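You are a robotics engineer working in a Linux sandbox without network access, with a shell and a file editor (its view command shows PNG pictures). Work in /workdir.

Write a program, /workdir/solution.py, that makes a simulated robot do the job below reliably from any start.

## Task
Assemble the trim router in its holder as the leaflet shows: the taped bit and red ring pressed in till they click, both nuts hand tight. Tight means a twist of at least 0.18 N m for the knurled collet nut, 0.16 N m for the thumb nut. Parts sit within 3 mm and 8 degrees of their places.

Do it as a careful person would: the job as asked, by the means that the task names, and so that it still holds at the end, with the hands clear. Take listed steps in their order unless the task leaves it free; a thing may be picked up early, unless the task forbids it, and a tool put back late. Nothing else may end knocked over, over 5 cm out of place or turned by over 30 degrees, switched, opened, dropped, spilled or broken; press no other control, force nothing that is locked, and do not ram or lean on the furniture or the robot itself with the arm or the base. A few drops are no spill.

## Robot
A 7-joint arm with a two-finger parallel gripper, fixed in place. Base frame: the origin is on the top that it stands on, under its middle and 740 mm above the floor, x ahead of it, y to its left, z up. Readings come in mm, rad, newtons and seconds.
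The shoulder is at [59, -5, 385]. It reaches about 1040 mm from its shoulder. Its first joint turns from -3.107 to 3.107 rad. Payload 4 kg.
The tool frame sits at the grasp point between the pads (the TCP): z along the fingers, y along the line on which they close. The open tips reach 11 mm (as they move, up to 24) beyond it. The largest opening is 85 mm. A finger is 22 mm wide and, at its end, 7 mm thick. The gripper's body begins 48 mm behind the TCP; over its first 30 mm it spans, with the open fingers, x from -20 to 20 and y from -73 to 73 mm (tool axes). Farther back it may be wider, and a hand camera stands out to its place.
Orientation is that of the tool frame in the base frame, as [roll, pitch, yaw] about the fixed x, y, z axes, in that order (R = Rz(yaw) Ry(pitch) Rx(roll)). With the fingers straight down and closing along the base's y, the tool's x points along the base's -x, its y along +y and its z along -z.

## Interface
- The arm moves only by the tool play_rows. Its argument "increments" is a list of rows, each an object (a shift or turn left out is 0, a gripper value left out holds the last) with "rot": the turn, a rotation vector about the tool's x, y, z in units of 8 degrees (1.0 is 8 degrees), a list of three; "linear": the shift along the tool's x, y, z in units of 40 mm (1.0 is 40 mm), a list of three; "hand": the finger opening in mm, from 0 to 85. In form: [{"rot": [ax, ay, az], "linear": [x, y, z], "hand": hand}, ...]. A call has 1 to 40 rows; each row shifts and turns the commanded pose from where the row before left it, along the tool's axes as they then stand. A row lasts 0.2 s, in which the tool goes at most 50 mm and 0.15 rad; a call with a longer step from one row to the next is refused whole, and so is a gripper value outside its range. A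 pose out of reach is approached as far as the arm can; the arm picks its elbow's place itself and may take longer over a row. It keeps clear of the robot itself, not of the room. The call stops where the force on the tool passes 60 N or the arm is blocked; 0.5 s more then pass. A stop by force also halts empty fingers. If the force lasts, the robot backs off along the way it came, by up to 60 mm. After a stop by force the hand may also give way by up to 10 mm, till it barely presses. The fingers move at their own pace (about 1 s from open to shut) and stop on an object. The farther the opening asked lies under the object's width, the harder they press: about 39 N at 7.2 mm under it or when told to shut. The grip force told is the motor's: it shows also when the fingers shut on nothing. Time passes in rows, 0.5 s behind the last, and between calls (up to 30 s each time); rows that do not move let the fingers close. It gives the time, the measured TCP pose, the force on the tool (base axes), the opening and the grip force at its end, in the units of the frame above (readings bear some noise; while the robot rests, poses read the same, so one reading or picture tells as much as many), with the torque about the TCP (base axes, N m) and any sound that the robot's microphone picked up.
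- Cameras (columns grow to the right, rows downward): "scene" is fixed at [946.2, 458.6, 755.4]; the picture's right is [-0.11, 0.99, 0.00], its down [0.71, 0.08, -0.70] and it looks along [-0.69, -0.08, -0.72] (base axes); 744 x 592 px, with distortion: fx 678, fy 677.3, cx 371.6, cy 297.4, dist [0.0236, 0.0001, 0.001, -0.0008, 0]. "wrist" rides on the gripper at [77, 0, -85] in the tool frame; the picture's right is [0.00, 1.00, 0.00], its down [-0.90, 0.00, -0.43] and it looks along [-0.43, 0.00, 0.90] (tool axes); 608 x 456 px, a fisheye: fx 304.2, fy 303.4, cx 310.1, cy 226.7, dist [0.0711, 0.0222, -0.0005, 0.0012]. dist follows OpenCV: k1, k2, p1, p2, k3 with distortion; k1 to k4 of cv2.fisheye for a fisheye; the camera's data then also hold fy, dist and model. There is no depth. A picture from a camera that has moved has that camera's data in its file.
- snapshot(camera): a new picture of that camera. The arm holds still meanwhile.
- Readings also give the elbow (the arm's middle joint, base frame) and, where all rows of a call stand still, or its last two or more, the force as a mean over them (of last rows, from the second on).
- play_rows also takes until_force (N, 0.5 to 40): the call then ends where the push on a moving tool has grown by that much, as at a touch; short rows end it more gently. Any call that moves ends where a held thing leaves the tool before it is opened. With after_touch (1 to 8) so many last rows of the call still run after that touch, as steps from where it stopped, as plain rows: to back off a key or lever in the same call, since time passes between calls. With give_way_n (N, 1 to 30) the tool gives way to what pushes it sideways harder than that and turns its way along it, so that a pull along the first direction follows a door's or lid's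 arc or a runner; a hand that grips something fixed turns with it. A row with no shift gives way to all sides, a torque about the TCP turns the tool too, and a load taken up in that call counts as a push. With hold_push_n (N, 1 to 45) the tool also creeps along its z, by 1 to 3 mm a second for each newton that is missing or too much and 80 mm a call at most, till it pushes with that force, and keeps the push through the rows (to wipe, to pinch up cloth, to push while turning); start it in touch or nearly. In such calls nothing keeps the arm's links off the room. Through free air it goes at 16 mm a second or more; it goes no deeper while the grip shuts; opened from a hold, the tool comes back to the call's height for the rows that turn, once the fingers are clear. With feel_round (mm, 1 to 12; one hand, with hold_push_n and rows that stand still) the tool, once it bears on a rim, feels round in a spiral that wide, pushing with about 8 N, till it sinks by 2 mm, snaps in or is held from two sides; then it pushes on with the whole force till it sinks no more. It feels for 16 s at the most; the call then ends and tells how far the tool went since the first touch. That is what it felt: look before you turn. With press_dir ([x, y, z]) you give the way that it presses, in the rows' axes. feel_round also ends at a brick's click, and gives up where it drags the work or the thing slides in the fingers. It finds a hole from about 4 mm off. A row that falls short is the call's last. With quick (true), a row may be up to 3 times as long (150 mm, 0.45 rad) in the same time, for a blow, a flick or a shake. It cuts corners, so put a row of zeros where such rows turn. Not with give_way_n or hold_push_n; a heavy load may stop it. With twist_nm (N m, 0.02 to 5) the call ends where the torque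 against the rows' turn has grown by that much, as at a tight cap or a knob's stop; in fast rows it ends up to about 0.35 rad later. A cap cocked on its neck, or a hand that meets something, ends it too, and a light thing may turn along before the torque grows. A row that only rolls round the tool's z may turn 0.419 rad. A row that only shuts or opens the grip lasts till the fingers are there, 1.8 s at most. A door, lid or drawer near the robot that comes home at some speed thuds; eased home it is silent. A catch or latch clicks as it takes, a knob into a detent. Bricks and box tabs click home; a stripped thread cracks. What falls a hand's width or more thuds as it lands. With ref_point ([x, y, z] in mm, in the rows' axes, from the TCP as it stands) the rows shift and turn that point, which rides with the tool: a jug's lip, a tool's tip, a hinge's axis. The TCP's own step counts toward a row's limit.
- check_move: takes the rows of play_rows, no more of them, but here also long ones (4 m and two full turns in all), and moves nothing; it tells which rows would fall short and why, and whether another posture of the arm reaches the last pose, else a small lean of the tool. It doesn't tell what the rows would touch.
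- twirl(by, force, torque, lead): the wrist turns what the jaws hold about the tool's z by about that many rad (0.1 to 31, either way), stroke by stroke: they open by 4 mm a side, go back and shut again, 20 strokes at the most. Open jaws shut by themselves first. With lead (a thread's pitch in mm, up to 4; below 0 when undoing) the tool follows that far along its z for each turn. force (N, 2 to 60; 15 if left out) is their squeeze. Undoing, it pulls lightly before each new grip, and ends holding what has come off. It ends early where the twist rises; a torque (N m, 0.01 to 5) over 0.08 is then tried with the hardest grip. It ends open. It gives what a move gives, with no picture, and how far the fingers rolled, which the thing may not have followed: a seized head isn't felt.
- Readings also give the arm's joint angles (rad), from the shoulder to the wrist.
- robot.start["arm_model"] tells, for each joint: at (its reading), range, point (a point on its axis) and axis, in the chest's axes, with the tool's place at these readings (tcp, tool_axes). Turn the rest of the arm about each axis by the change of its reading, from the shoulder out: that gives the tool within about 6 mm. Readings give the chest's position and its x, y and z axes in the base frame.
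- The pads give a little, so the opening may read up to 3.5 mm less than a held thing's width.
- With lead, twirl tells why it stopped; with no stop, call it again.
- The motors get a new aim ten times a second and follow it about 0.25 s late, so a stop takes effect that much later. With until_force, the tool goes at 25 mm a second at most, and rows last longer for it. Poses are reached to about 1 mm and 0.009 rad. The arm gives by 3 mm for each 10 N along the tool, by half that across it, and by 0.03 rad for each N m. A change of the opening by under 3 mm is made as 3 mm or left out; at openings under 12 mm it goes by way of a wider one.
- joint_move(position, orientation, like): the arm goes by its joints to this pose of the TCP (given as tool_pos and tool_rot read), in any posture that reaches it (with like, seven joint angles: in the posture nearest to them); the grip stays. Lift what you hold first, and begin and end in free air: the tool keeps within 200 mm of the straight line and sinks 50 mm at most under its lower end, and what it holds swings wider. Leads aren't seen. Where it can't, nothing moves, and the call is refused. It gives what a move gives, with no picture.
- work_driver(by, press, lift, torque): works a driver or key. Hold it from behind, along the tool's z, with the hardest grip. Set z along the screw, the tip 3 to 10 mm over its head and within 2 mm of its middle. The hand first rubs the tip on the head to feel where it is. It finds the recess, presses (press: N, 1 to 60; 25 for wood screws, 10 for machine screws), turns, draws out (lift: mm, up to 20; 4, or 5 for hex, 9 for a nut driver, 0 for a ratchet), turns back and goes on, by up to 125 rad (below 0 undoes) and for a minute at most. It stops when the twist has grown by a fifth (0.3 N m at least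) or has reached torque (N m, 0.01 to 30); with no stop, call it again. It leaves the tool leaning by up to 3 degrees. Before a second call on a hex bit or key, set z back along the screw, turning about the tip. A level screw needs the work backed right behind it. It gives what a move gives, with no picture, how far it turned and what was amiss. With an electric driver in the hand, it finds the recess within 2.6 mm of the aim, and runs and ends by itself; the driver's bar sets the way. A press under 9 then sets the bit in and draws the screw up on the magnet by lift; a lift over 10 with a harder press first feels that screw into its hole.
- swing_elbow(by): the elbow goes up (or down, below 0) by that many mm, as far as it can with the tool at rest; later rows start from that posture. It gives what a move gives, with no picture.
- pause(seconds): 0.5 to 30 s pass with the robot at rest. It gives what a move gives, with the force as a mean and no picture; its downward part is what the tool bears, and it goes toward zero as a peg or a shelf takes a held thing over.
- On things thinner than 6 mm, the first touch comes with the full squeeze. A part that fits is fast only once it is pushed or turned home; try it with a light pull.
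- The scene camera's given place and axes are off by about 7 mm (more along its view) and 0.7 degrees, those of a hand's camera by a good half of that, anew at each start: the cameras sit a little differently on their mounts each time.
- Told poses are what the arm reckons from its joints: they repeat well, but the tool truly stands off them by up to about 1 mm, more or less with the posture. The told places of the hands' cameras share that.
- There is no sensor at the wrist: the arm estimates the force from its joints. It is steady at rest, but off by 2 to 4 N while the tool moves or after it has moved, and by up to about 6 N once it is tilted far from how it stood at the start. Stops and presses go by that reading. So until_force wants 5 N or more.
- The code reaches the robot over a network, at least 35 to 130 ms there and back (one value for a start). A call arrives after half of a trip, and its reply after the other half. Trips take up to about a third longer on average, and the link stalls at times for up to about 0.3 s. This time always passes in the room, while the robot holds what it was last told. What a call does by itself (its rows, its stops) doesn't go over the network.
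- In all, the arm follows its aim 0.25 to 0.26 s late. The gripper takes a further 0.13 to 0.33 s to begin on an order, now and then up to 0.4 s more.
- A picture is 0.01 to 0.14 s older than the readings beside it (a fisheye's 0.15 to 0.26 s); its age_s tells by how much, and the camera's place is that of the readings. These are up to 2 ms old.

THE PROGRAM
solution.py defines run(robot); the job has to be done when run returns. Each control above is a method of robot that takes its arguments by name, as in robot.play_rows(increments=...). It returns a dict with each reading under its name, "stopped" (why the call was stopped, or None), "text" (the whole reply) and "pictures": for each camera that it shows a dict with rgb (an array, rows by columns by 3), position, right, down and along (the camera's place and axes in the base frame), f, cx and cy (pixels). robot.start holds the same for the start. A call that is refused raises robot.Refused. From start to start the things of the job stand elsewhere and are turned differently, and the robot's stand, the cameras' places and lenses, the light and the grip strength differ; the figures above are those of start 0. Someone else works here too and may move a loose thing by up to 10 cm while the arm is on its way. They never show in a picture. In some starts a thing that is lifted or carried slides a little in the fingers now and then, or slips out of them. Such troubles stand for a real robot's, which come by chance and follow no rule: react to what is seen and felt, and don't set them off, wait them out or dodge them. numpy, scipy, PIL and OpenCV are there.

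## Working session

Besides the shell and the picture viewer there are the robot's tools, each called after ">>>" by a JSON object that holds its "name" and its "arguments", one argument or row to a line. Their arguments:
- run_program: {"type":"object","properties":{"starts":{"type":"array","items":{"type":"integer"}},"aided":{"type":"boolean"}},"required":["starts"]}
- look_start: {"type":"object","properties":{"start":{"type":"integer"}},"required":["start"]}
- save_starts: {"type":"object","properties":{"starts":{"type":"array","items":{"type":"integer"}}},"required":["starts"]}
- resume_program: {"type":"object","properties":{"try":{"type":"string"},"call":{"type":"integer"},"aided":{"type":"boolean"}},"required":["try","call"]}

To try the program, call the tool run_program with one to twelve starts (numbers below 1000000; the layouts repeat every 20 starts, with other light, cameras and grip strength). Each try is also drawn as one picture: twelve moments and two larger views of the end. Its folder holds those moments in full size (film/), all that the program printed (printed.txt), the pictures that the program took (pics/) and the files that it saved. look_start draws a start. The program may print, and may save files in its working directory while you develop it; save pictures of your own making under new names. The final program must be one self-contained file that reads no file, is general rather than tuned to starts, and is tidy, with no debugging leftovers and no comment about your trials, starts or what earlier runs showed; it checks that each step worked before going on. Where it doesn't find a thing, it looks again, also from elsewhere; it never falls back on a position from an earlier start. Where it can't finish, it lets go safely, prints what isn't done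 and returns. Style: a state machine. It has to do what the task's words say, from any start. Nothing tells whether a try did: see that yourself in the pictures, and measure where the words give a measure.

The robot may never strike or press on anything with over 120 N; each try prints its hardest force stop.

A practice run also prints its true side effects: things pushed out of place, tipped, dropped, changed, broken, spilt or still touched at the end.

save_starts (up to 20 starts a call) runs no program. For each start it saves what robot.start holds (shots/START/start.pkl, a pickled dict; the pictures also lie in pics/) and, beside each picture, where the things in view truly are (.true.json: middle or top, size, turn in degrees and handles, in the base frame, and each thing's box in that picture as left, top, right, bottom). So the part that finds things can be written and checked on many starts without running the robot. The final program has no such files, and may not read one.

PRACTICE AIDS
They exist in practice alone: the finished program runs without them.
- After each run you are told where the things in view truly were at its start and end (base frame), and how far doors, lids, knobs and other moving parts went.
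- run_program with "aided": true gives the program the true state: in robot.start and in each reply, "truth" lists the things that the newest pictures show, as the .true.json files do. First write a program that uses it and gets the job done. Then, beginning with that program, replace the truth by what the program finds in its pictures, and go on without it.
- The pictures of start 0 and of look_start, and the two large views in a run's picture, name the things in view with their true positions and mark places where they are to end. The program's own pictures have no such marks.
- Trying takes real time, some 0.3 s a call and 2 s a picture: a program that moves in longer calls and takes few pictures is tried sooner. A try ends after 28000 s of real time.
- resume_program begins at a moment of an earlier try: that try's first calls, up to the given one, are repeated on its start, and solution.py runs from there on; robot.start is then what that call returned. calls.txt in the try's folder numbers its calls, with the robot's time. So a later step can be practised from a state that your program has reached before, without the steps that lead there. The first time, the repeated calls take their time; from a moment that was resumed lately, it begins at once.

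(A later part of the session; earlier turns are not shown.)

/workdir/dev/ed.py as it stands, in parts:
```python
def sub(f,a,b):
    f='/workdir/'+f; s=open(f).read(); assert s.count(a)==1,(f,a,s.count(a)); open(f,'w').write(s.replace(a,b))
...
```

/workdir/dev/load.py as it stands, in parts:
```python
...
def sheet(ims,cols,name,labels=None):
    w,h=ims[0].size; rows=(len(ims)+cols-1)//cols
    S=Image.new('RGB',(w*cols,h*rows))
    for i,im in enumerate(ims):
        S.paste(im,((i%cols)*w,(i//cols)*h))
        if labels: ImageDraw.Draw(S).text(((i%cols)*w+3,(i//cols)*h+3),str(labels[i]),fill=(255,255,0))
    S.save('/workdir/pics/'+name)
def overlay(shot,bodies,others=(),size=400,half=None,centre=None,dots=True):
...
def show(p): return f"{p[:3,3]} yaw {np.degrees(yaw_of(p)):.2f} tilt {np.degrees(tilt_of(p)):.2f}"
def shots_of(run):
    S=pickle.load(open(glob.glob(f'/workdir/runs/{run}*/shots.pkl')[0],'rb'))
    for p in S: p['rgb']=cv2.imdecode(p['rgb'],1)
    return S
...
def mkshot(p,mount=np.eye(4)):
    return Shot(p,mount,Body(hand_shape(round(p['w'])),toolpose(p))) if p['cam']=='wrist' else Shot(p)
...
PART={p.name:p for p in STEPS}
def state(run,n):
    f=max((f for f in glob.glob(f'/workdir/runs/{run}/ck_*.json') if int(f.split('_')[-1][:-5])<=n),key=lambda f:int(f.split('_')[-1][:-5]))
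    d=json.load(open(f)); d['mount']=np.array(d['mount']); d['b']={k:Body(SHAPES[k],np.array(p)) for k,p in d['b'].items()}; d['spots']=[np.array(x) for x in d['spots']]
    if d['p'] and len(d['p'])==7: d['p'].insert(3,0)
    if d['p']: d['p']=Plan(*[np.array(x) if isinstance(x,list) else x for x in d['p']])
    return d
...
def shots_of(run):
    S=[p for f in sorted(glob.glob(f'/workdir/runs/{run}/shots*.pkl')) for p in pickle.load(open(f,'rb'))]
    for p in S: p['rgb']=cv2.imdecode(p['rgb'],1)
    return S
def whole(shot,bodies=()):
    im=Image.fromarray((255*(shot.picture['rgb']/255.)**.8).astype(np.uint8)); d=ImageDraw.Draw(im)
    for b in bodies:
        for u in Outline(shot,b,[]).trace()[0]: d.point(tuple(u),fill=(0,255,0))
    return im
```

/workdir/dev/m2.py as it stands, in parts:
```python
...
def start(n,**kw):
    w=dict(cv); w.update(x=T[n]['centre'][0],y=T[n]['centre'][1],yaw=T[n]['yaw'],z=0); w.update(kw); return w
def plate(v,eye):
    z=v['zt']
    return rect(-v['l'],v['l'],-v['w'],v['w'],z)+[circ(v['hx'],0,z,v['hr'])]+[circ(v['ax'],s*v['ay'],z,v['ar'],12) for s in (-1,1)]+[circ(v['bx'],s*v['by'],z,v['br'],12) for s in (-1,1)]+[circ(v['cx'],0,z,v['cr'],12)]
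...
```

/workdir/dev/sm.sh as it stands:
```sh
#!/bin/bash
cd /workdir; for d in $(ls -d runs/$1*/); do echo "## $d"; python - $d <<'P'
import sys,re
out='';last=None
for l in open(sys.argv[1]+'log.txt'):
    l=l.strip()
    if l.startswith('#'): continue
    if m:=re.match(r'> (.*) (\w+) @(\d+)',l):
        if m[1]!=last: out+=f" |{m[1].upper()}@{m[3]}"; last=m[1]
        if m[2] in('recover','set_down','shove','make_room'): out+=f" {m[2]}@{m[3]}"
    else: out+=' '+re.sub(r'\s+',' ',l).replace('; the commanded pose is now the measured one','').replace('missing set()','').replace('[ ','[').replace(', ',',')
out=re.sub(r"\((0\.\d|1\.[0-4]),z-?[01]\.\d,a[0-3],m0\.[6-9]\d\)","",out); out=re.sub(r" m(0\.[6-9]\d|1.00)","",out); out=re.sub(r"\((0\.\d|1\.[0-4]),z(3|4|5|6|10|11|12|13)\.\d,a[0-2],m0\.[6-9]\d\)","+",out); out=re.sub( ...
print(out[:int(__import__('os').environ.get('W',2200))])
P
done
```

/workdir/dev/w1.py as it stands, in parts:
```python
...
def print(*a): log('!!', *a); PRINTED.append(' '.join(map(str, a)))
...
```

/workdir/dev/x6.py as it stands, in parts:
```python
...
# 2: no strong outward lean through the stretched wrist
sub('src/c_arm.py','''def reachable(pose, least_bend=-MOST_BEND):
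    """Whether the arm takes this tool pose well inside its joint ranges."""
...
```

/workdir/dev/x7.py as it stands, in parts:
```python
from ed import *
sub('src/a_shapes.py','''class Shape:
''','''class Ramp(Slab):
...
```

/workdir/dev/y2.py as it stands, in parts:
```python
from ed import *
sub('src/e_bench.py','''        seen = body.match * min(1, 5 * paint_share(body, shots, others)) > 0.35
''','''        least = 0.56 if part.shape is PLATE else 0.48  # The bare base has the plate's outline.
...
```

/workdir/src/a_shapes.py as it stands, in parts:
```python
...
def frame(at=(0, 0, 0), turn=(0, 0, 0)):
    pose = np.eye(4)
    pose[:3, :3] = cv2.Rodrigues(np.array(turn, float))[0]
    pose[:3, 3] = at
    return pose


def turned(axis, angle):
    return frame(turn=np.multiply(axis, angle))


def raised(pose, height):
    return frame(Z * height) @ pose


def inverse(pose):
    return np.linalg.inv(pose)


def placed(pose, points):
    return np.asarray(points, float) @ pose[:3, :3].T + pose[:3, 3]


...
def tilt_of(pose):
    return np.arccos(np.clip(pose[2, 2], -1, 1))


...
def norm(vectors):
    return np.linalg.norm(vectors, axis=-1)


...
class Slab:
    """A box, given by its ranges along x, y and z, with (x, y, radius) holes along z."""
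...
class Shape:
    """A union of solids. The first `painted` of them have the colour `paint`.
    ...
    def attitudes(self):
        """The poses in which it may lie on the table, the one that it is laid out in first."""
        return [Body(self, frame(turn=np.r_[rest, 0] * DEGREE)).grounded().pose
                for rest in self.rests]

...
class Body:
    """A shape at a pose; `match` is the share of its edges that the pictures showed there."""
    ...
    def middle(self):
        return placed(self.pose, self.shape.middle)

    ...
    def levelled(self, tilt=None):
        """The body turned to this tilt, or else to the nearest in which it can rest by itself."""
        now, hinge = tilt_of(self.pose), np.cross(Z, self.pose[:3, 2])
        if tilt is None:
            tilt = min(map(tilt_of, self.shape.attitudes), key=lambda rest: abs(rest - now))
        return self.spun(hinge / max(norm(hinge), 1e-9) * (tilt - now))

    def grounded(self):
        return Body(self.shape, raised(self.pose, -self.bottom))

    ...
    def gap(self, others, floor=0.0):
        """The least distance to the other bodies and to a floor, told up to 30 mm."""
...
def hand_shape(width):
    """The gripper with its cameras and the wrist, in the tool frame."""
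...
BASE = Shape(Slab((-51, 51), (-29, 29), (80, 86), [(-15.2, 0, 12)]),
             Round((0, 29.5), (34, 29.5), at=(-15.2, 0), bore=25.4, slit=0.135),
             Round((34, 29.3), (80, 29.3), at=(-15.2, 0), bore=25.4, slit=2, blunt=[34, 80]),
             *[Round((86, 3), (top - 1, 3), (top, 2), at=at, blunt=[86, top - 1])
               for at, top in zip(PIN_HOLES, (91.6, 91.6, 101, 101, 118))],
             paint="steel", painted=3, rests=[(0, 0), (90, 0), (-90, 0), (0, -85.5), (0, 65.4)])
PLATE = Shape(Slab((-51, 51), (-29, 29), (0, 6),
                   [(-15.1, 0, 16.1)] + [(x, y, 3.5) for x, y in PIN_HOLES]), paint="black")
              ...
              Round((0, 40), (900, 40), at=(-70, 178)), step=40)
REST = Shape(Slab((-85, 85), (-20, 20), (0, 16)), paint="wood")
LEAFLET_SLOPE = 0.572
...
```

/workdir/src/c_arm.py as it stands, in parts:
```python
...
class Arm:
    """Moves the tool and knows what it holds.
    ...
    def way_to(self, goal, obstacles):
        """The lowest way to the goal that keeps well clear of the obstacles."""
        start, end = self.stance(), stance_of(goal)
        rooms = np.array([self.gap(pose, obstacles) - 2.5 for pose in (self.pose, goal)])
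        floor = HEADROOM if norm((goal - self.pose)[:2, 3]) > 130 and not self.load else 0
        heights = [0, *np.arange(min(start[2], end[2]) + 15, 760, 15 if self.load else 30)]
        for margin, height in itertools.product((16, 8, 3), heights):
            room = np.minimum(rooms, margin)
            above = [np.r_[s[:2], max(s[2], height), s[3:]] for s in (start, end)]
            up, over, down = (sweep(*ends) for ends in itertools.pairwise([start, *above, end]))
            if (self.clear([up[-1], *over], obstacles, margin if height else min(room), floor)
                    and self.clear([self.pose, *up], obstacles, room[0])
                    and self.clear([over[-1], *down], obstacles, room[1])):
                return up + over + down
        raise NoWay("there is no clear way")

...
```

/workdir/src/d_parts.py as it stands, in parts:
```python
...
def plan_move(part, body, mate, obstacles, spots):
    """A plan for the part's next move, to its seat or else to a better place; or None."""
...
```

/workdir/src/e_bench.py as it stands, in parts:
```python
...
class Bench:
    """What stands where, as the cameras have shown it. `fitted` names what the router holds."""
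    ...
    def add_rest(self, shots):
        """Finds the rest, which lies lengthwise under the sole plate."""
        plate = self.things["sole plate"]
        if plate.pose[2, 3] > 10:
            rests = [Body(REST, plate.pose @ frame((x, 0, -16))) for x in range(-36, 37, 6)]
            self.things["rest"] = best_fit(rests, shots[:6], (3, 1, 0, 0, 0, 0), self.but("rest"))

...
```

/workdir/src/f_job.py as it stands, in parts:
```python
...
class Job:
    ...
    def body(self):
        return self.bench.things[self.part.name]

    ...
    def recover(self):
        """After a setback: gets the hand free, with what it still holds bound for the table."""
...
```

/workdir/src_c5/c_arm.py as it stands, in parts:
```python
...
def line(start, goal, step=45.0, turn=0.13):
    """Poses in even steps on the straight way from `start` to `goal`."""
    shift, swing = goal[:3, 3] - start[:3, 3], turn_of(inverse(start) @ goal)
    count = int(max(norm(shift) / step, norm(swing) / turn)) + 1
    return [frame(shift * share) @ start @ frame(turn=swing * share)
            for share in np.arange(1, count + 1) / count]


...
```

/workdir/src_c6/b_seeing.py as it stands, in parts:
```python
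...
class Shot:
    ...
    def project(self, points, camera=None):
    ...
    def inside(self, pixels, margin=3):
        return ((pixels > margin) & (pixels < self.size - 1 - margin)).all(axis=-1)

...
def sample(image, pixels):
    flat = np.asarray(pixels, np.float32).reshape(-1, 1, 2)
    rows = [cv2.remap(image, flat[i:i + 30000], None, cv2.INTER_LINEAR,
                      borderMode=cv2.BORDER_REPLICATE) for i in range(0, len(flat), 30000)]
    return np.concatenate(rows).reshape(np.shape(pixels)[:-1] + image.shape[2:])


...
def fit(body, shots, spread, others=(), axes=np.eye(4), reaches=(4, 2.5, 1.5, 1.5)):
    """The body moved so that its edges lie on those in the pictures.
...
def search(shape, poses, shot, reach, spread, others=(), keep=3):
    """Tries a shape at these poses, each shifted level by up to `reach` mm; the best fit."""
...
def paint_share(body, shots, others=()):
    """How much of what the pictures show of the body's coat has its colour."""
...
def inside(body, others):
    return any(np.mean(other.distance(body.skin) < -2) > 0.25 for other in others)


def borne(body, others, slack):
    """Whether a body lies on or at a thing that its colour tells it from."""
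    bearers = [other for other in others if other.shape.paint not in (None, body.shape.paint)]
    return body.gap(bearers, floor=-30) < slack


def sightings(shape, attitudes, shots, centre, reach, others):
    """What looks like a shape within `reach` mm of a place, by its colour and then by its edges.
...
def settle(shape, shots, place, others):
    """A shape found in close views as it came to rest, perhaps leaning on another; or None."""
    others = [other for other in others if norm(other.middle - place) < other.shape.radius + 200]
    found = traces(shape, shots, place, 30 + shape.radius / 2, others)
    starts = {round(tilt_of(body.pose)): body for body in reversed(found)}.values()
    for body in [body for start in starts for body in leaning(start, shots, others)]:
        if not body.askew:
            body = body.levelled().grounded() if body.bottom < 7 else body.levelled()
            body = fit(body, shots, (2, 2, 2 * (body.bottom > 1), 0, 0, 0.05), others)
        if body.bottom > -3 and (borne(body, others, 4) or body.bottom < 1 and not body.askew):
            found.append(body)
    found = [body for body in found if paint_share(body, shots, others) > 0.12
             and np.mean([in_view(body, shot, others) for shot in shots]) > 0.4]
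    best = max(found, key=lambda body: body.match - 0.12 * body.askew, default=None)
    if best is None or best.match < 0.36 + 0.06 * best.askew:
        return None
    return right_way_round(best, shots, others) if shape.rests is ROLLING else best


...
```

>>> {"name": "run_program", "arguments": {
  "starts": [61,62,65,66,70,72,74,77],
  "aided": true
}}

```text
start 61: the program ran to its end; ended at 870 s after 368 calls; force stops 0; side effects: none; picture: runs/036_start61/film.png
truly, at the start (base frame, mm): brass collet middle [493.0, -128.0, 12.0], turned 54.0 degrees; depth collar middle [274.0, -41.0, 7.0], turned 35.0 degrees; trimmer base middle [506.0, -569.0, 59.0], turned 142.0 degrees; sole plate middle [359.0, -399.0, 19.0], turned -28.0 degrees; edge fence middle [580.0, -229.0, 7.0], turned -94.0 degrees; knurled collet nut middle [284.0, -164.0, 9.0], turned 92.0 degrees; taped groove bit middle [361.0, -270.0, 6.0], turned 179.0 degrees; insert ring middle [439.0, -440.0, 19.0], turned -28.0 degrees; thumb nut middle [602.0, -479.0, 8.0], turned 84.0 degrees; trimmer motor middle [428.0, -237.0, 84.0], turned -45.0 degrees; leaflet middle [386.0, 97.0, 133.0], turned -44.0 degrees
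truly, at the end (base frame, mm): depth collar middle [428.0, -237.0, 88.0], turned -44.0 degrees; trimmer base middle [438.0, -248.0, 154.0], turned -46.0 degrees; sole plate middle [386.0, -363.0, 12.0], turned -45.0 degrees; edge fence middle [580.0, -229.0, 7.0], turned -94.0 degrees; insert ring middle [437.0, -441.0, 19.0], turned -27.0 degrees; thumb nut middle [602.0, -479.0, 8.0], turned 84.0 degrees; ribbed rest middle [384.0, -414.0, 8.0], turned -27.0 degrees; trimmer motor middle [428.0, -237.0, 84.0], turned -46.0 degrees; shank block middle [216.0, -180.0, 9.0], turned -45.0 degrees
Not done: sole plate, ring, fence, thumb nut

start 62: the program ran to its end; ended at 1182 s after 472 calls; force stops 0; side effects: none; picture: runs/036_start62/film.png
truly, at the start (base frame, mm): brass collet middle [484.0, -267.0, 12.0], turned -44.0 degrees; depth collar middle [376.0, -191.0, 7.0], turned 35.0 degrees; trimmer base middle [589.0, -494.0, 59.0], turned 161.0 degrees; sole plate middle [402.0, -458.0, 19.0], turned -42.0 degrees; edge fence middle [562.0, -229.0, 7.0], turned 59.0 degrees; knurled collet nut middle [253.0, -386.0, 9.0], turned 97.0 degrees; taped groove bit middle [324.0, -263.0, 6.0], turned -58.0 degrees; insert ring middle [469.0, -518.0, 19.0], turned -42.0 degrees; thumb nut middle [335.0, -370.0, 8.0], turned -164.0 degrees; trimmer motor middle [428.0, -308.0, 84.0], turned -45.0 degrees; shank block middle [216.0, -251.0, 9.0], turned -45.0 degrees; ribbed rest middle [424.0, -478.0, 8.0], turned -42.0 degrees
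truly, at the end (base frame, mm): depth collar middle [428.0, -307.0, 88.0], turned 136.0 degrees; trimmer base middle [438.0, -319.0, 154.0], turned -48.0 degrees; sole plate middle [438.0, -319.0, 184.0], turned -48.0 degrees; edge fence middle [464.0, -348.0, 194.0], turned 132.0 degrees; knurled collet nut middle [428.0, -307.0, 161.0], turned 91.0 degrees; taped groove bit middle [428.0, -307.0, 168.0], turned -146.0 degrees; insert ring middle [428.0, -308.0, 184.0], turned -33.0 degrees; thumb nut middle [464.0, -347.0, 209.0], turned 174.0 degrees; trimmer motor middle [428.0, -307.0, 84.0], turned -46.0 degrees; ribbed rest middle [424.0, -478.0, 8.0], turned -42.0 degrees; shank block middle [216.0, -251.0, 9.0], turned -45.0 degrees; leaflet middle [385.0, 70.0, 133.0], turned -45.0 degrees
The router is assembled.

start 65: the program ran to its end; ended at 2260 s after 928 calls; force stops 0; side effects: none; picture: runs/036_start65/film.png
truly, at the start (base frame, mm): brass collet middle [532.0, -401.0, 12.0], turned -141.0 degrees; depth collar middle [282.0, -323.0, 7.0], turned 44.0 degrees; trimmer base middle [624.0, -398.0, 59.0], turned 150.0 degrees; sole plate middle [500.0, -463.0, 19.0], turned -60.0 degrees; edge fence middle [669.0, -273.0, 7.0], turned 70.0 degrees; knurled collet nut middle [426.0, -107.0, 9.0], turned 122.0 degrees; taped groove bit middle [360.0, -218.0, 6.0], turned -162.0 degrees; insert ring middle [544.0, -541.0, 19.0], turned -60.0 degrees; thumb nut middle [392.0, -150.0, 8.0], turned 103.0 degrees; trimmer motor middle [463.0, -272.0, 84.0], turned -45.0 degrees; leaflet middle [525.0, 17.0, 133.0], turned -45.0 degrees; shank block middle [251.0, -216.0, 9.0], turned -45.0 degrees; ribbed rest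 middle [514.0, -489.0, 8.0], turned -60.0 degrees
truly, at the end (base frame, mm): depth collar middle [463.0, -272.0, 88.0], turned -48.0 degrees; trimmer base middle [474.0, -284.0, 154.0], turned -47.0 degrees; sole plate middle [474.0, -284.0, 184.0], turned -47.0 degrees; edge fence middle [500.0, -312.0, 194.0], turned 133.0 degrees; knurled collet nut middle [463.0, -272.0, 161.0], turned -33.0 degrees; taped groove bit middle [463.0, -272.0, 167.0], turned 114.0 degrees; insert ring middle [464.0, -273.0, 184.0], turned -137.0 degrees; thumb nut middle [500.0, -312.0, 209.0], turned 73.0 degrees; trimmer motor middle [463.0, -272.0, 84.0], turned -46.0 degrees; leaflet middle [525.0, 17.0, 133.0], turned -45.0 degrees; ribbed rest middle [514.0, -488.0, 8.0], turned -60.0 degrees; shank block middle [251.0, -216.0, 9.0], turned -45.0 degrees
The router is assembled.

start 66: the program ran to its end; ended at 3544 s after 853 calls; force stops 0; side effects: none; picture: runs/036_start66/film.png
truly, at the start (base frame, mm): brass collet middle [640.0, 49.0, 12.0], turned -33.0 degrees; depth collar middle [528.0, -59.0, 7.0], turned -164.0 degrees; trimmer base middle [638.0, 225.0, 59.0], turned 104.0 degrees; sole plate middle [749.0, -88.0, 19.0], turned -5.0 degrees; edge fence middle [892.0, 32.0, 7.0], turned 141.0 degrees; knurled collet nut middle [418.0, 110.0, 9.0], turned 95.0 degrees; taped groove bit middle [378.0, 55.0, 6.0], turned -113.0 degrees; insert ring middle [839.0, -96.0, 19.0], turned -5.0 degrees; thumb nut middle [693.0, -16.0, 8.0], turned -163.0 degrees; shank block middle [380.0, -25.0, 9.0], turned 0.0 degrees
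truly, at the end (base frame, mm): depth collar middle [570.0, 84.0, 88.0], turned 0.0 degrees; trimmer base middle [727.0, 130.0, 42.0], turned -32.0 degrees; sole plate middle [749.0, -88.0, 19.0], turned -5.0 degrees; edge fence middle [892.0, 32.0, 7.0], turned 141.0 degrees; knurled collet nut middle [570.0, 85.0, 161.0], turned -115.0 degrees; taped groove bit middle [570.0, 85.0, 168.0], turned 1.0 degrees; insert ring middle [839.0, -96.0, 19.0], turned -5.0 degrees; thumb nut middle [693.0, -16.0, 8.0], turned -163.0 degrees; trimmer motor middle [570.0, 85.0, 84.0], turned 0.0 degrees; shank block middle [381.0, -23.0, 9.0], turned -1.0 degrees; leaflet middle [281.0, 318.0, 133.0], turned -4.0 degrees
Not done: base, sole plate, ring, fence, thumb nut

start 70: the program ran to its end; ended at 1824 s after 697 calls; force stops 0; side effects: none; picture: runs/036_start70/film.png
truly, at the start (base frame, mm): brass collet middle [242.0, -261.0, 12.0], turned 177.0 degrees; depth collar middle [242.0, -225.0, 7.0], turned 167.0 degrees; trimmer base middle [608.0, -201.0, 59.0], turned -147.0 degrees; sole plate middle [449.0, -404.0, 19.0], turned -54.0 degrees; edge fence middle [470.0, -577.0, 7.0], turned -178.0 degrees; knurled collet nut middle [531.0, -336.0, 9.0], turned -49.0 degrees; taped groove bit middle [105.0, -321.0, 6.0], turned -161.0 degrees; insert ring middle [502.0, -477.0, 19.0], turned -54.0 degrees; thumb nut middle [198.0, -337.0, 8.0], turned 164.0 degrees; trimmer motor middle [357.0, -308.0, 84.0], turned -45.0 degrees; shank block middle [145.0, -251.0, 9.0], turned -45.0 degrees
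truly, at the end (base frame, mm): depth collar middle [357.0, -308.0, 88.0], turned -44.0 degrees; trimmer base middle [368.0, -318.0, 154.0], turned -45.0 degrees; sole plate middle [368.0, -319.0, 184.0], turned -45.0 degrees; edge fence middle [470.0, -577.0, 7.0], turned -178.0 degrees; insert ring middle [434.0, -389.0, 14.0], turned -69.0 degrees; thumb nut middle [198.0, -337.0, 8.0], turned 164.0 degrees; ribbed rest middle [467.0, -430.0, 8.0], turned -54.0 degrees; trimmer motor middle [357.0, -308.0, 84.0], turned -46.0 degrees; shank block middle [145.0, -251.0, 9.0], turned -45.0 degrees; leaflet middle [344.0, 0.0, 133.0], turned -44.0 degrees
Not done: ring, fence, thumb nut

start 72: the program ran to its end; ended at 1263 s after 526 calls; force stops 0; side effects: none; picture: runs/036_start72/film.png
truly, at the start (base frame, mm): brass collet middle [634.0, 203.0, 12.0], turned -135.0 degrees; depth collar middle [501.0, 157.0, 7.0], turned 35.0 degrees; trimmer base middle [708.0, 169.0, 59.0], turned -108.0 degrees; sole plate middle [733.0, -21.0, 19.0], turned 19.0 degrees; edge fence middle [711.0, 266.0, 7.0], turned 95.0 degrees; knurled collet nut middle [785.0, 120.0, 9.0], turned -170.0 degrees; taped groove bit middle [370.0, 188.0, 6.0], turned -120.0 degrees; insert ring middle [819.0, 8.0, 19.0], turned 19.0 degrees; thumb nut middle [578.0, 263.0, 8.0], turned -106.0 degrees; leaflet middle [288.0, 363.0, 133.0], turned -2.0 degrees; trimmer motor middle [620.0, 135.0, 84.0], turned 0.0 degrees
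truly, at the end (base frame, mm): depth collar middle [620.0, 135.0, 88.0], turned -3.0 degrees; trimmer base middle [636.0, 134.0, 154.0], turned -3.0 degrees; sole plate middle [637.0, 134.0, 184.0], turned -3.0 degrees; edge fence middle [675.0, 132.0, 193.0], turned 177.0 degrees; knurled collet nut middle [620.0, 135.0, 161.0], turned -128.0 degrees; taped groove bit middle [620.0, 135.0, 167.0], turned -161.0 degrees; insert ring middle [621.0, 135.0, 185.0], turned 31.0 degrees; thumb nut middle [675.0, 133.0, 208.0], turned -147.0 degrees; trimmer motor middle [620.0, 135.0, 84.0], turned -2.0 degrees; ribbed rest middle [761.0, -9.0, 8.0], turned 17.0 degrees; shank block middle [430.0, 25.0, 9.0], turned 0.0 degrees
The router is assembled.

start 74: the program ran to its end; ended at 1177 s after 551 calls; force stops 0; side effects: none; picture: runs/036_start74/film.png
truly, at the start (base frame, mm): brass collet middle [568.0, 425.0, 12.0], turned -81.0 degrees; depth collar middle [196.0, 299.0, 7.0], turned 58.0 degrees; trimmer base middle [195.0, 643.0, 59.0], turned 17.0 degrees; sole plate middle [499.0, 502.0, 19.0], turned 23.0 degrees; edge fence middle [534.0, 718.0, 7.0], turned 135.0 degrees; knurled collet nut middle [436.0, 276.0, 9.0], turned -119.0 degrees; taped groove bit middle [413.0, 352.0, 6.0], turned -41.0 degrees; insert ring middle [581.0, 538.0, 19.0], turned 23.0 degrees; thumb nut middle [333.0, 580.0, 8.0], turned -169.0 degrees; trimmer motor middle [343.0, 463.0, 84.0], turned 45.0 degrees; leaflet middle [-29.0, 350.0, 133.0], turned 31.0 degrees; shank block middle [286.0, 251.0, 9.0], turned 45.0 degrees
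truly, at the end (base frame, mm): trimmer base middle [353.0, 475.0, 154.0], turned 47.0 degrees; sole plate middle [353.0, 475.0, 184.0], turned 47.0 degrees; edge fence middle [379.0, 502.0, 194.0], turned -133.0 degrees; taped groove bit middle [343.0, 463.0, 167.0], turned -46.0 degrees; insert ring middle [343.0, 464.0, 184.0], turned -155.0 degrees; thumb nut middle [685.0, 685.0, 10.0], turned -149.0 degrees; ribbed rest middle [526.0, 514.0, 8.0], turned 23.0 degrees; hinge box middle [923.0, 817.0, 9.0], turned 129.0 degrees; trimmer motor middle [343.0, 463.0, 84.0], turned 46.0 degrees; repair wax box middle [831.0, 909.0, 9.0], turned 142.0 degrees
truly, parts that move: brown mailer left inner wall turns from 90 (shut) to 0 (open) degrees: 0 at the start, 0 to 0 on the way, 0 at the end
Not done: thumb nut

start 77: the program ran to its end; ended at 1590 s after 670 calls; force stops 0; side effects: none; picture: runs/036_start77/film.png
truly, at the start (base frame, mm): brass collet middle [141.0, -280.0, 12.0], turned 14.0 degrees; depth collar middle [299.0, -196.0, 7.0], turned -56.0 degrees; trimmer base middle [560.0, -190.0, 59.0], turned 155.0 degrees; sole plate middle [507.0, -472.0, 19.0], turned -72.0 degrees; edge fence middle [649.0, -362.0, 7.0], turned -126.0 degrees; knurled collet nut middle [317.0, -460.0, 9.0], turned 168.0 degrees; taped groove bit middle [358.0, -396.0, 6.0], turned -171.0 degrees; insert ring middle [534.0, -558.0, 19.0], turned -72.0 degrees; thumb nut middle [246.0, -401.0, 8.0], turned 98.0 degrees; leaflet middle [377.0, 50.0, 133.0], turned -43.0 degrees; trimmer motor middle [428.0, -308.0, 84.0], turned -45.0 degrees
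truly, at the end (base frame, mm): depth collar middle [427.0, -307.0, 88.0], turned -47.0 degrees; trimmer base middle [438.0, -319.0, 154.0], turned -47.0 degrees; sole plate middle [439.0, -319.0, 184.0], turned -47.0 degrees; edge fence middle [465.0, -346.0, 194.0], turned -47.0 degrees; knurled collet nut middle [428.0, -307.0, 161.0], turned 162.0 degrees; taped groove bit middle [428.0, -307.0, 168.0], turned -125.0 degrees; insert ring middle [428.0, -308.0, 184.0], turned 167.0 degrees; thumb nut middle [465.0, -347.0, 209.0], turned -126.0 degrees; trimmer motor middle [428.0, -307.0, 84.0], turned -45.0 degrees; ribbed rest middle [516.0, -501.0, 8.0], turned -72.0 degrees; shank block middle [216.0, -251.0, 9.0], turned -45.0 degrees; leaflet middle [377.0, 50.0, 133.0], turned -43.0 degrees
The router is assembled.
```

```bash
cd /workdir/dev; cat > s2.sh <<'E'
#!/bin/bash
W=${W:-9000} ./sm.sh $1 | sed 's/the move ended early/early/g; s/it is not to be seen rightly in its place/NOTRIGHT/g; s/stopped in row [0-9]*: the held thing left the tool/SLIP/g; s/!! [a-z ]*: \(tight at 0.3. N m\|clicked\)/OK/g; s/\.0,/,/g; s/\.0\]/]/g; s/!! [a-z ]*,/!/g; s/ recover@/ r@/g; s/set_down/sd/g'
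E
chmod +x s2.sh; ./s2.sh 036_start61 | sed 's/.*|SOLE/|SOLE/' | cut -c1-900; ./s2.sh 036_start66 | sed 's/.*|BASE/|BASE/' | cut -c1-1800;  ./s2.sh 036_start70 | sed 's/.*|SOLE/|SOLE/' | cut -c1-1600;  ./s2.sh 036_start74 | sed 's/.*|THUMB/|THUMB/' | cut -c1-900; ./s2.sh 036_start62 | sed 's/.*|COLLAR/|COLLAR/' | cut -c1-400
```

```text
## runs/036_start61/
|SOLE PLATE@292 T[[379,-367,14] y-55 t13] !carry: early (INJ z252) r@305 t13/13 r7 l4 T[[387,-363,13] y-47 t20] !pick: the fingers missed it r@328 t21/20 r2 l22 T[[382,-366,14] y-47 t11] !pick: the fingers missed it r@346 t16/16 r2 l16 sd@365 T[[382,-366,49] y-48 t16] !sd: there is no clear way r@365 sd@365 T[[382,-366,49] y-48 t16] !sd: there is no clear way r@365 sd@365 T[[382,-366,49] y-48 t16] !sd: there is no clear way r@365 sd@365 T[[382,-366,49] y-48 t16] !sd: there is no clear way r@365 sd@365 T[[382,-366,49] y-48 t16] !sd: there is no clear way r@365 sd@365 T[[382,-366,49] y-48 t16] !sd: there is no clear way r@365 sd@365 T[[382,-366,49] y-48 t16] !sd: there is no clear way r@365 sd@365 T[[382,-366,49] y-48 t16] !sd: there is no clear way r@365 sd@365 T[[382,-366,49] y-48 t16] !sd: there is no clear way r@365 sd@365 T[[382,-366,49] y-48 t16] !sd: there is no clear way !! Not don
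## runs/036_start66/
|BASE@435 T[[560,281,29] y44 t90] !carry: early (INJ z132) r@447 m0.56 t90/90 l0 sd@471 T[[664,209,29] y30 t90] !sd: early (SLIP) r@472 m0.58 t90/90 r6 l36 sd@498 T[[732,127,45] y-19 t57] !carry: early (SLIP) r@530 T[[727,130,42] y-32 t62] !find: it is not to be seen r@689 T[[727,130,42] y-32 t62] !find: it is not to be seen !! Not done: base,sole plate,ring,fence,thumb nut
## runs/036_start70/
|SOLE PLATE@414 |RING@438 T[[434,-389,14] y-69 t22] !carry: early (INJ z258) r@451 t21/22 r0 l28 shove@466 T[[434,-389,14] y-69 t22] !shove: there is no clear way r@467 t22/22 r0 l28 shove@478 T[[434,-389,14] y-69 t22] !shove: there is no clear way r@479 t22/22 r0 l28 shove@490 T[[434,-389,14] y-69 t22] !shove: there is no clear way r@491 t23/22 r0 l28 shove@502 t23/22 r0 l14 shove@532 t21/22 r0 l14 shove@551 t23/22 r0 l28 shove@570 T[[434,-389,14] y-69 t22] !shove: there is no clear way r@571 t22/22 r0 l28 shove@582 T[[434,-389,14] y-69 t22] !shove: there is no clear way r@583 t23/22 r0 l28 shove@594 T[[434,-389,14] y-69 t22] !shove: there is no clear way r@595 t23/22 r0 l28 shove@606 T[[434,-389,14] y-69 t22] !shove: there is no clear way r@607 t22/22 r0 l28 shove@618 T[[434,-389,14] y-69 t22] !shove: there is no clear way r@619 t24/22 r0 l28 shove@630 T[[434,-389,14] y-69 t22] !shove: there is no clear way r@631 t23/22 r0 l28 shove@642 t23/22 r0 l28 shove@672 T[[434,-389,14] y-69 t22] !shove: there is no clear way r@673 t22/22 r0 l28 shove@684 T[[434,-389,14] y-69 t22] !shove: there is no clear way r@685 make_room@696 T[[434,-389,14] y-69 t22] !make_room: the fingers can't get at it !! Not done: ring,fence,thumb nut
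## runs/036_start74/
|THUMB NUT@431 r2 l0 sd@441 T[[520,663,14] y-174 t90] !carry: early (INJ z260) r@465 (0.6,z-1.6,a0,m0.19) T[[686,684,11] y-146 t125] !inspect: NOTRIGHT r@474 m0.25 t90/125 ERR4 l45 T[[686,684,11] y-146 t125] !pick: it has moved r@510 m0.51 t0/125 ERR4 l45 T[[685,685,10] y-149 t96] !pick: the fingers missed it r@529 make_room@541 T[[685,685,10] y-149 t96] !make_room: the fingers can't get at it r@541 make_room@550 T[[685,685,10] y-149 t96] !make_room: the fingers can't get at it !! Not done: thumb nut
## runs/036_start62/
|COLLAR@201 T[[359,-115,9] y136 t176] !carry: early (INJ z238) r@213 t0/180 = grip 66 shift [0.69 0.06 4.37] pitch 4.4 m 0.33 true [5.5 -0.1 0.3] t 179 0 T[[424,-312,218] y134 t179] !carry: it has shifted in the fingers r@241 sd@241 t0/180 |BASE@278 l8 sd@288 (0.5,z-0.5,a1,m0.57) |SOLE PLATE@325 |RING@349 = grip 100 shift [0.09 -0.13 1.33] pitch 0.4 m 0.70 true [-0.3 -0.8 2. ] t 1 2 (0.4,z2.6,a2,m
```

```bash
cd /workdir/dev; cat > k11.py <<'E'
exec(open('load.py').read())
def gaps(body,st,skip=()): return {k:round(float(body.gap([x],-30)),1) for k,x in st['b'].items() if k not in skip and body.gap([x],-30)<20}
st=state('036_start61',365); S=shots_of('036_start61'); pl=st['p']
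tool=raised(pl.start@pl.approach,35); load=Body(PLATE,np.array(st['load']))
print(show(tool),'goal',show(pl.goal),show(pl.goal@pl.grasp))
for h in (0,20,40,60,90,120,160): print(h,gaps(Body(hand_shape(58),raised(tool,h)),st),gaps(Body(PLATE,raised(tool,h)@load.pose),st))
ims=[whole(mkshot(p,st['mount'])) for p in S if 346<p['n']<=365][-2:]
st=state('036_start70',466); S=shots_of('036_start70'); pl=st['p']; tool=pl.start@pl.approach; print(show(tool),pl.goal[:3,3]-pl.start[:3,3])
for h in (0,20,40,60,90,120,160): print(h,gaps(Body(hand_shape(0),raised(tool,h)),st),gaps(Body(hand_shape(30),raised(tool,h)),st),gaps(Body(hand_shape(85),raised(tool,h)),st))
ims+=[whole(mkshot(p,st['mount'])) for p in S if 451<p['n']<=466][-2:]
sheet(ims,2,'a.png')
E
python k11.py
```

```text
[ 384.26 -360.77   66.1 ] yaw -50.08 tilt 163.80 goal [ 527.6  -336.65    0.  ] yaw -48.43 tilt 0.00 [ 526.97 -335.92   21.95] yaw -48.44 tilt 172.04
0 {'motor': 15.1, 'base': 9.9} {}
20 {'motor': 19.1, 'base': 12.9} {}
40 {'base': 0.3} {}
60 {'base': 4.8} {}
90 {'base': 11.5} {}
120 {'base': 18.9} {}
160 {} {}
[ 403.97 -395.1    45.71] yaw -90.00 tilt 152.00 [75.  0.  0.]
0 {'holder': 14.4, 'rest': 3.5, 'base': 10.3, 'sole plate': 11.8, 'ring': 7.2} {'holder': 6.6, 'rest': 3.0, 'base': 10.3, 'sole plate': 11.8, 'ring': -0.2} {'holder': 2.6, 'rest': 11.2, 'base': 10.3, 'sole plate': 11.8, 'ring': 14.0}
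20 {'holder': 18.3, 'rest': 17.9, 'base': 5.0, 'sole plate': 6.6, 'ring': 15.5} {'holder': 13.2, 'rest': 17.5, 'base': 5.0, 'sole plate': 6.6, 'ring': 16.3} {'holder': 15.6, 'base': 5.0, 'sole plate': 6.6}
40 {'base': 9.4, 'sole plate': 4.2} {'base': 9.4, 'sole plate': 4.2} {'base': 9.4, 'sole plate': 4.2}
60 {'base': 18.8, 'sole plate': 16.0} {'base': 18.8, 'sole plate': 16.0} {'base': 18.8, 'sole plate': 16.0}
90 {'base': 10.6, 'sole plate': 12.4} {'base': 11.0, 'sole plate': 11.9} {'base': 15.8, 'sole plate': 17.9}
120 {'base': 5.9, 'sole plate': 5.5} {'base': 6.3, 'sole plate': 5.5} {'base': 16.1, 'sole plate': 15.5}
160 {'base': 8.8, 'sole plate': 7.7} {'base': 6.0, 'sole plate': 1.3} {'base': 17.0, 'sole plate': 16.8}
```

View /workdir/pics/a.png

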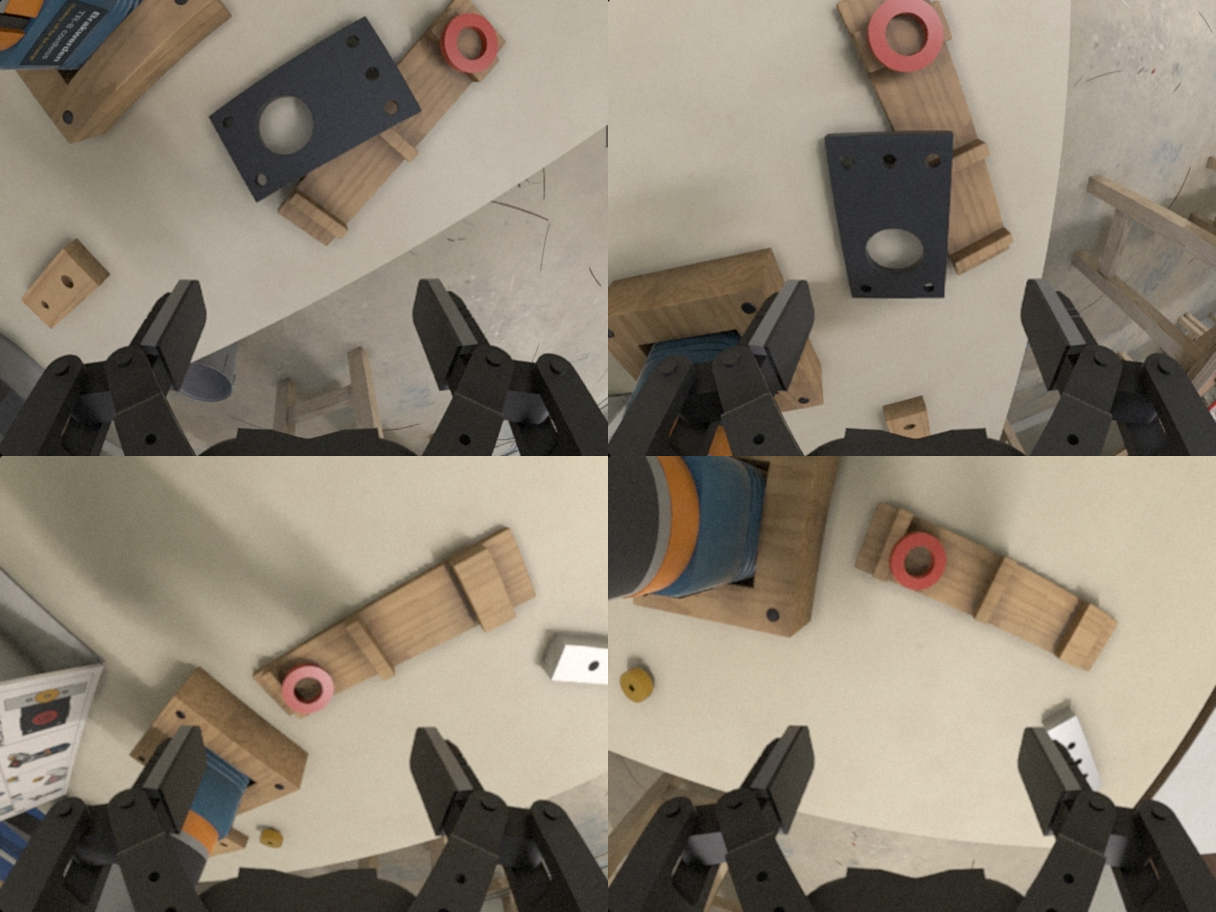

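```bash
cd /workdir/dev; cat > k12.py <<'E'
exec(open('load.py').read())
st=state('036_start70',466); S=shots_of('036_start70'); R=st['b']['rest']; print(show(R.pose))
P=[p for p in S if 451<p['n']<=466]; ims=[]
for p in P[-3:]:
  s=mkshot(p,st['mount'])
  for z in (16,8):
    xs=np.arange(-100,100,1/3); ys=np.arange(-30,30,1/3); G=np.dstack(np.meshgrid(xs,ys,z))
    im=Image.fromarray((255*(sample(s.rgb,s.project(placed(R.pose,G)))/255)**.8).clip(0,255).astype(np.uint8)); d=ImageDraw.Draw(im)
    for x in range(-90,91,10): d.line([(x+100)*3,0,(x+100)*3,22],fill=(0,0,255)); d.text(((x+100)*3-8,165),str(x),fill=(0,0,255)); d.line([(x+100)*3,155,(x+100)*3,165],fill=(0,0,255))
    ims.append(im)
  print(placed(inverse(R.pose),s.eye))
sheet(ims,2,'a.png')
for run in ('036_start70','036_start61','036_start62','036_start65','036_start72'):
    s0=state(run,40); print([placed(inverse(s0['b']['rest'].pose),s0['b'][k].middle) for k in ('sole plate','ring')], s0['b']['rest'].match)
E
python k12.py
```

```text
[ 464.92 -426.14    0.  ] yaw -53.54 tilt 0.00
[-51.71   5.82 179.57]
[ 44.02  69.62 158.49]
[-51.3    5.37 185.27]
[array([-27.03,  -0.01,  19.  ]), array([62.96, -0.13, 19.  ])] 0.0
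[array([-30.64,   0.2 ,  19.  ]), array([59.18, -0.15, 19.  ])] 0.0
[array([-29.63,   0.22,  19.  ]), array([60.36,  0.09, 19.  ])] 0.0
[array([-30.85,  -0.16,  19.  ]), array([59.16, -0.27, 19.  ])] 0.0
[array([-29.86,   0.22,  19.  ]), array([60.07,  0.08, 19.  ])] 0.0
```

View /workdir/pics/a.png

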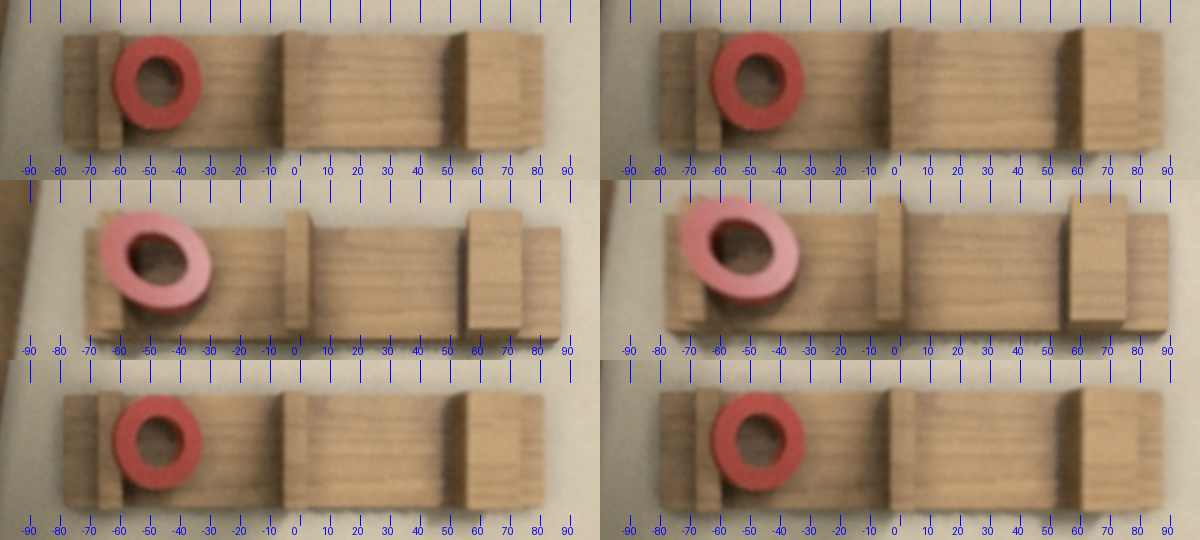

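```bash
cd /workdir/dev; cat > y3.py <<'E'
from ed import *
sub('src/a_shapes.py','REST = Shape(Slab((-85, 85), (-20, 20), (0, 16)), paint="wood")','''REST = Shape(Slab((-85, 85), (-20, 20), (0, 4)),
             *[Slab(rib, (-20, 20), (4, 16)) for rib in ((-72, -64), (-10, -2), (51, 69))],
             paint="wood")''')
sub('src/e_bench.py','''            rests = [Body(REST, plate.pose @ frame((x, 0, -16))) for x in range(-36, 37, 6)]
''','''            rests = [Body(REST, plate.pose @ turned(Z, yaw) @ frame((x, 0, -16)))
                     for yaw in LENGTHWISE for x in range(18, 43, 4)]
''')
sub('src/b_seeing.py','''            body = body.levelled().grounded() if body.bottom < 7 else body.levelled()
''','''            body = body.levelled()
            if body.bottom < (2.5 if borne(body, others, 1.5) else 7):
                body = body.grounded()
''')
sub('src/c_arm.py','''        """The lowest way to the goal that keeps well clear of the obstacles."""''','''        """The lowest way to the goal that keeps well clear of the obstacles.

        It goes straight up and down, or else at a slant, to get past something that juts out.
        """''')
sub('src/c_arm.py','''        for margin, height in itertools.product((16, 8, 3), heights):''','''        slants = ((0, 0), (0, 50), (0.12, 0), (-0.12, 0), (0, -50))
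        for slant, margin, height in itertools.product(slants, (16, 8, 3), heights):''')
sub('src/c_arm.py','np.r_[s[:2], max(s[2], height), s[3:]]','np.r_[s[:2] + slant, max(s[2], height), s[3:]]')
E
python y3.py; awk 'length>100' ../src/*.py
cat > k13.py <<'E'
exec(open('load.py').read())
class R: pass
def fake(pose,w,load):
    a=Arm.__new__(Arm); a.pose=a.aim=pose; a.width=w; a.load=load; a.joints=[0]*7; return a
st=state('036_start61',365); pl=st['p']; tool=raised(pl.start@pl.approach,35); load=Body(PLATE,np.array(st['load']))
t0=time.time(); w=fake(tool,58,load).way_to(raised(pl.goal,25)@inverse(load.pose),list(st['b'].values())); print(len(w),time.time()-t0)
for run in ('036_start70','036_start61','036_start62','036_start65','036_start72','036_start77'):
    s0=state(run,40); S=[mkshot(p,s0['mount']) for p in pickle.load(open(f'/workdir/runs/{run}/shots00.pkl','rb'))[2:8] for p in [dict(p,rgb=cv2.imdecode(p['rgb'],1))]]
    b=Bench.__new__(Bench); b.things=dict(s0['b']); b.things.pop('rest'); t0=time.time(); b.add_rest(S); r=b.things['rest']
    print(run,placed(inverse(r.pose),s0['b']['sole plate'].middle),'%.2f'%r.match,'%.0fs'%(time.time()-t0))
    if run=='036_start70': rest=r
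st=state('036_start70',466); st['b']['rest']=rest; p=PART['ring']; b=st['b']['ring']; ob=[x for k,x in st['b'].items() if k!='ring']; t0=time.time()
pl=plan_move(p,b,st['b'][p.mate],ob,st['spots']); print(show(b.pose),pl.width,pl.room,show(b.pose@pl.approach),time.time()-t0)
S=shots_of('036_start66'); st=state('036_start66',600)
P=[p for p in S if 530<p['n']<=600]; c=np.array([727,130,42.])
P=sorted(P,key=lambda p:norm(np.array(p['position'])-c))[:4]; print([p['n'] for p in P], [p['n'] for p in S if 530<p['n']<=600])
sheet([overlay(mkshot(p,st['mount']),[Body(BASE,frame(c))],size=300,half=90,centre=c,dots=False) for p in P],4,'a.png')
E
python k13.py
```

```text
12 1.6126089096069336
036_start70 [-30.1    0.27  19.  ] 0.60 1s
036_start61 [-29.94   0.01  19.  ] 0.72 1s
036_start62 [-30.43   0.14  19.  ] 0.72 1s
036_start65 [-30.49   0.03  19.  ] 0.70 1s
036_start72 [-30.07   0.06  19.  ] 0.75 1s
036_start77 [-30.24   0.07  19.  ] 0.73 1s
[ 433.72 -388.62   11.98] yaw 2.80 tilt 21.30 31 4.893200588156525 [ 439.28 -395.67   35.02] yaw -59.68 tilt 158.70 0.8630993366241455
[591, 549, 589, 579] [535, 537, 539, 541, 543, 545, 547, 549, 551, 553, 555, 557, 559, 561, 563, 565, 567, 569, 571, 573, 575, 577, 579, 581, 583, 585, 587, 589, 591, 593, 595, 597, 599]
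```

View /workdir/pics/a.png

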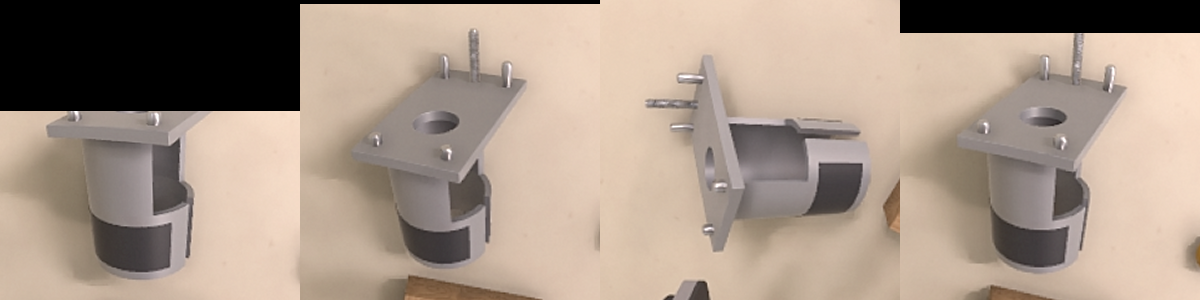

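```bash
cd /workdir/dev; cat > k14.py <<'E'
exec(open('load.py').read())
S=shots_of('036_start66'); st=state('036_start66',531); c=np.array([727,130,42.]); ob=[x for k,x in st['b'].items() if k!='base']
print(st['last'], [round(np.degrees(tilt_of(a))) for a in BASE.attitudes])
P={p['n']:mkshot(p,st['mount']) for p in S if 530<p['n']<=600}
print([(n,tuple(s.project(c).round().astype(int).tolist())) for n,s in P.items() if s.inside(s.project(c),40)])
for ns in ((535,537,539),(547,549,551)):
    sh=[P[n] for n in ns]; att=[raised(pose, level) for pose in BASE.attitudes for level in range(0, 200, 17)]
    f=sightings(BASE,att,sh,st['last']['base']*(1,1,0),280,ob)
    print(ns,[(round(float(m),2),round(float(b.match),2),b.middle.round().tolist(),round(np.degrees(tilt_of(b.pose)))) for m,b in f[:4]])
sh=[P[n] for n in (549,589,579)]
att=BASE.attitudes[4]; att=frame(-Body(BASE,att).middle*(1,1,0))@att
b=search(BASE,[frame(c*(1,1,0),Z*y)@att for y in np.arange(72)*np.pi/36],sh[1],15,(4,4,0,0,0,.1),ob); print(show(b.pose),b.match,b.middle)
b=fit(b,sh,(8,8,8,.2,.2,.2),ob,reaches=(8,6,4,3,2,1.5)); print(show(b.pose),b.match,b.middle,b.bottom,b.pose[2,:3],paint_share(b,sh,ob))
sheet([overlay(s,[b],size=400,half=80) for s in sh],3,'a.png')
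E
python k14.py
```

```text
{'collet': [595.3399796318979, -15.484849510467308, 11.581196170735224], 'collet nut': [620.6645142481134, -40.754666056985656, 9.775763637143509], 'bit': [419.465427108563, 58.589120106830464, 5.83598970610699], 'collar': [527.9079460809531, -58.96004924088736, 6.941129249998655], 'base': [746.0297708855139, 109.21549836165137, 58.885707712789355]} [0, 90, 90, 86, 65]
[(535, (260, 198)), (537, (287, 59)), (539, (353, 158)), (541, (310, 373)), (543, (90, 186)), (547, (319, 202)), (549, (320, 117)), (551, (308, 215)), (553, (278, 346)), (555, (106, 134)), (559, (357, 225)), (561, (292, 178)), (563, (252, 191)), (565, (269, 191)), (567, (314, 64)), (569, (353, 193)), (571, (81, 155)), (575, (538, 121)), (577, (301, 161)), (579, (355, 90)), (581, (338, 232)), (583, (284, 342)), (585, (105, 145)), (589, (247, 174)), (593, (383, 214)), (595, (313, 373)), (597, (84, 193))]Traceback (most recent call last):
  File "/workdir/dev/k14.py", line 8, in <module>
    f=sightings(BASE,att,sh,st['last']['base']*(1,1,0),280,ob)
                            ~~~~~~~~~~~~~~~~~~^~~~~~~~
TypeError: can't multiply sequence by non-int of type 'tuple'
```

View /workdir/pics/a.png

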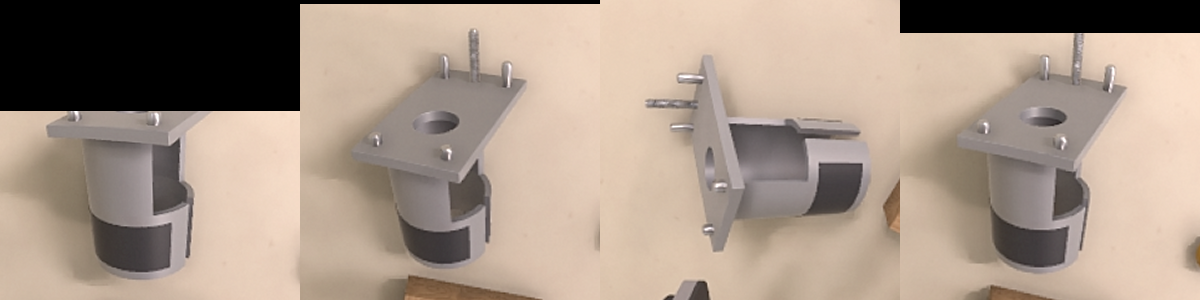

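```bash
cd /workdir/dev; sed -i "s/st\['last'\]\['base'\]\*/np.array(st['last']['base'])*/; /^print(st\['last'\]/d; /^print(\[(n,tuple/d" k14.py; python k14.py
```

```text
(535, 537, 539) [(0.41, 0.29, [755.0, -57.0, 43.0], 90), (0.41, 0.25, [710.0, 133.0, 49.0], 86), (0.41, 0.28, [759.0, -63.0, 30.0], 90), (0.4, 0.27, [726.0, 134.0, 38.0], 65)]
(547, 549, 551) [(0.41, 0.29, [729.0, -63.0, 49.0], 86), (0.4, 0.28, [729.0, -33.0, 53.0], 90), (0.4, 0.28, [764.0, -69.0, 30.0], 90), (0.4, 0.27, [768.0, -37.0, 46.0], 90)]
[674.67 119.63  13.07] yaw 19.09 tilt 65.40 0.3106714077285294 [725.37 137.18  37.63]
[676.71 120.95  10.08] yaw 14.26 tilt 61.39 0.3525946031182286 [726.22 136.14  38.33] -2.471087365328927 [-0.88 -0.02  0.48] 0.38919348
```

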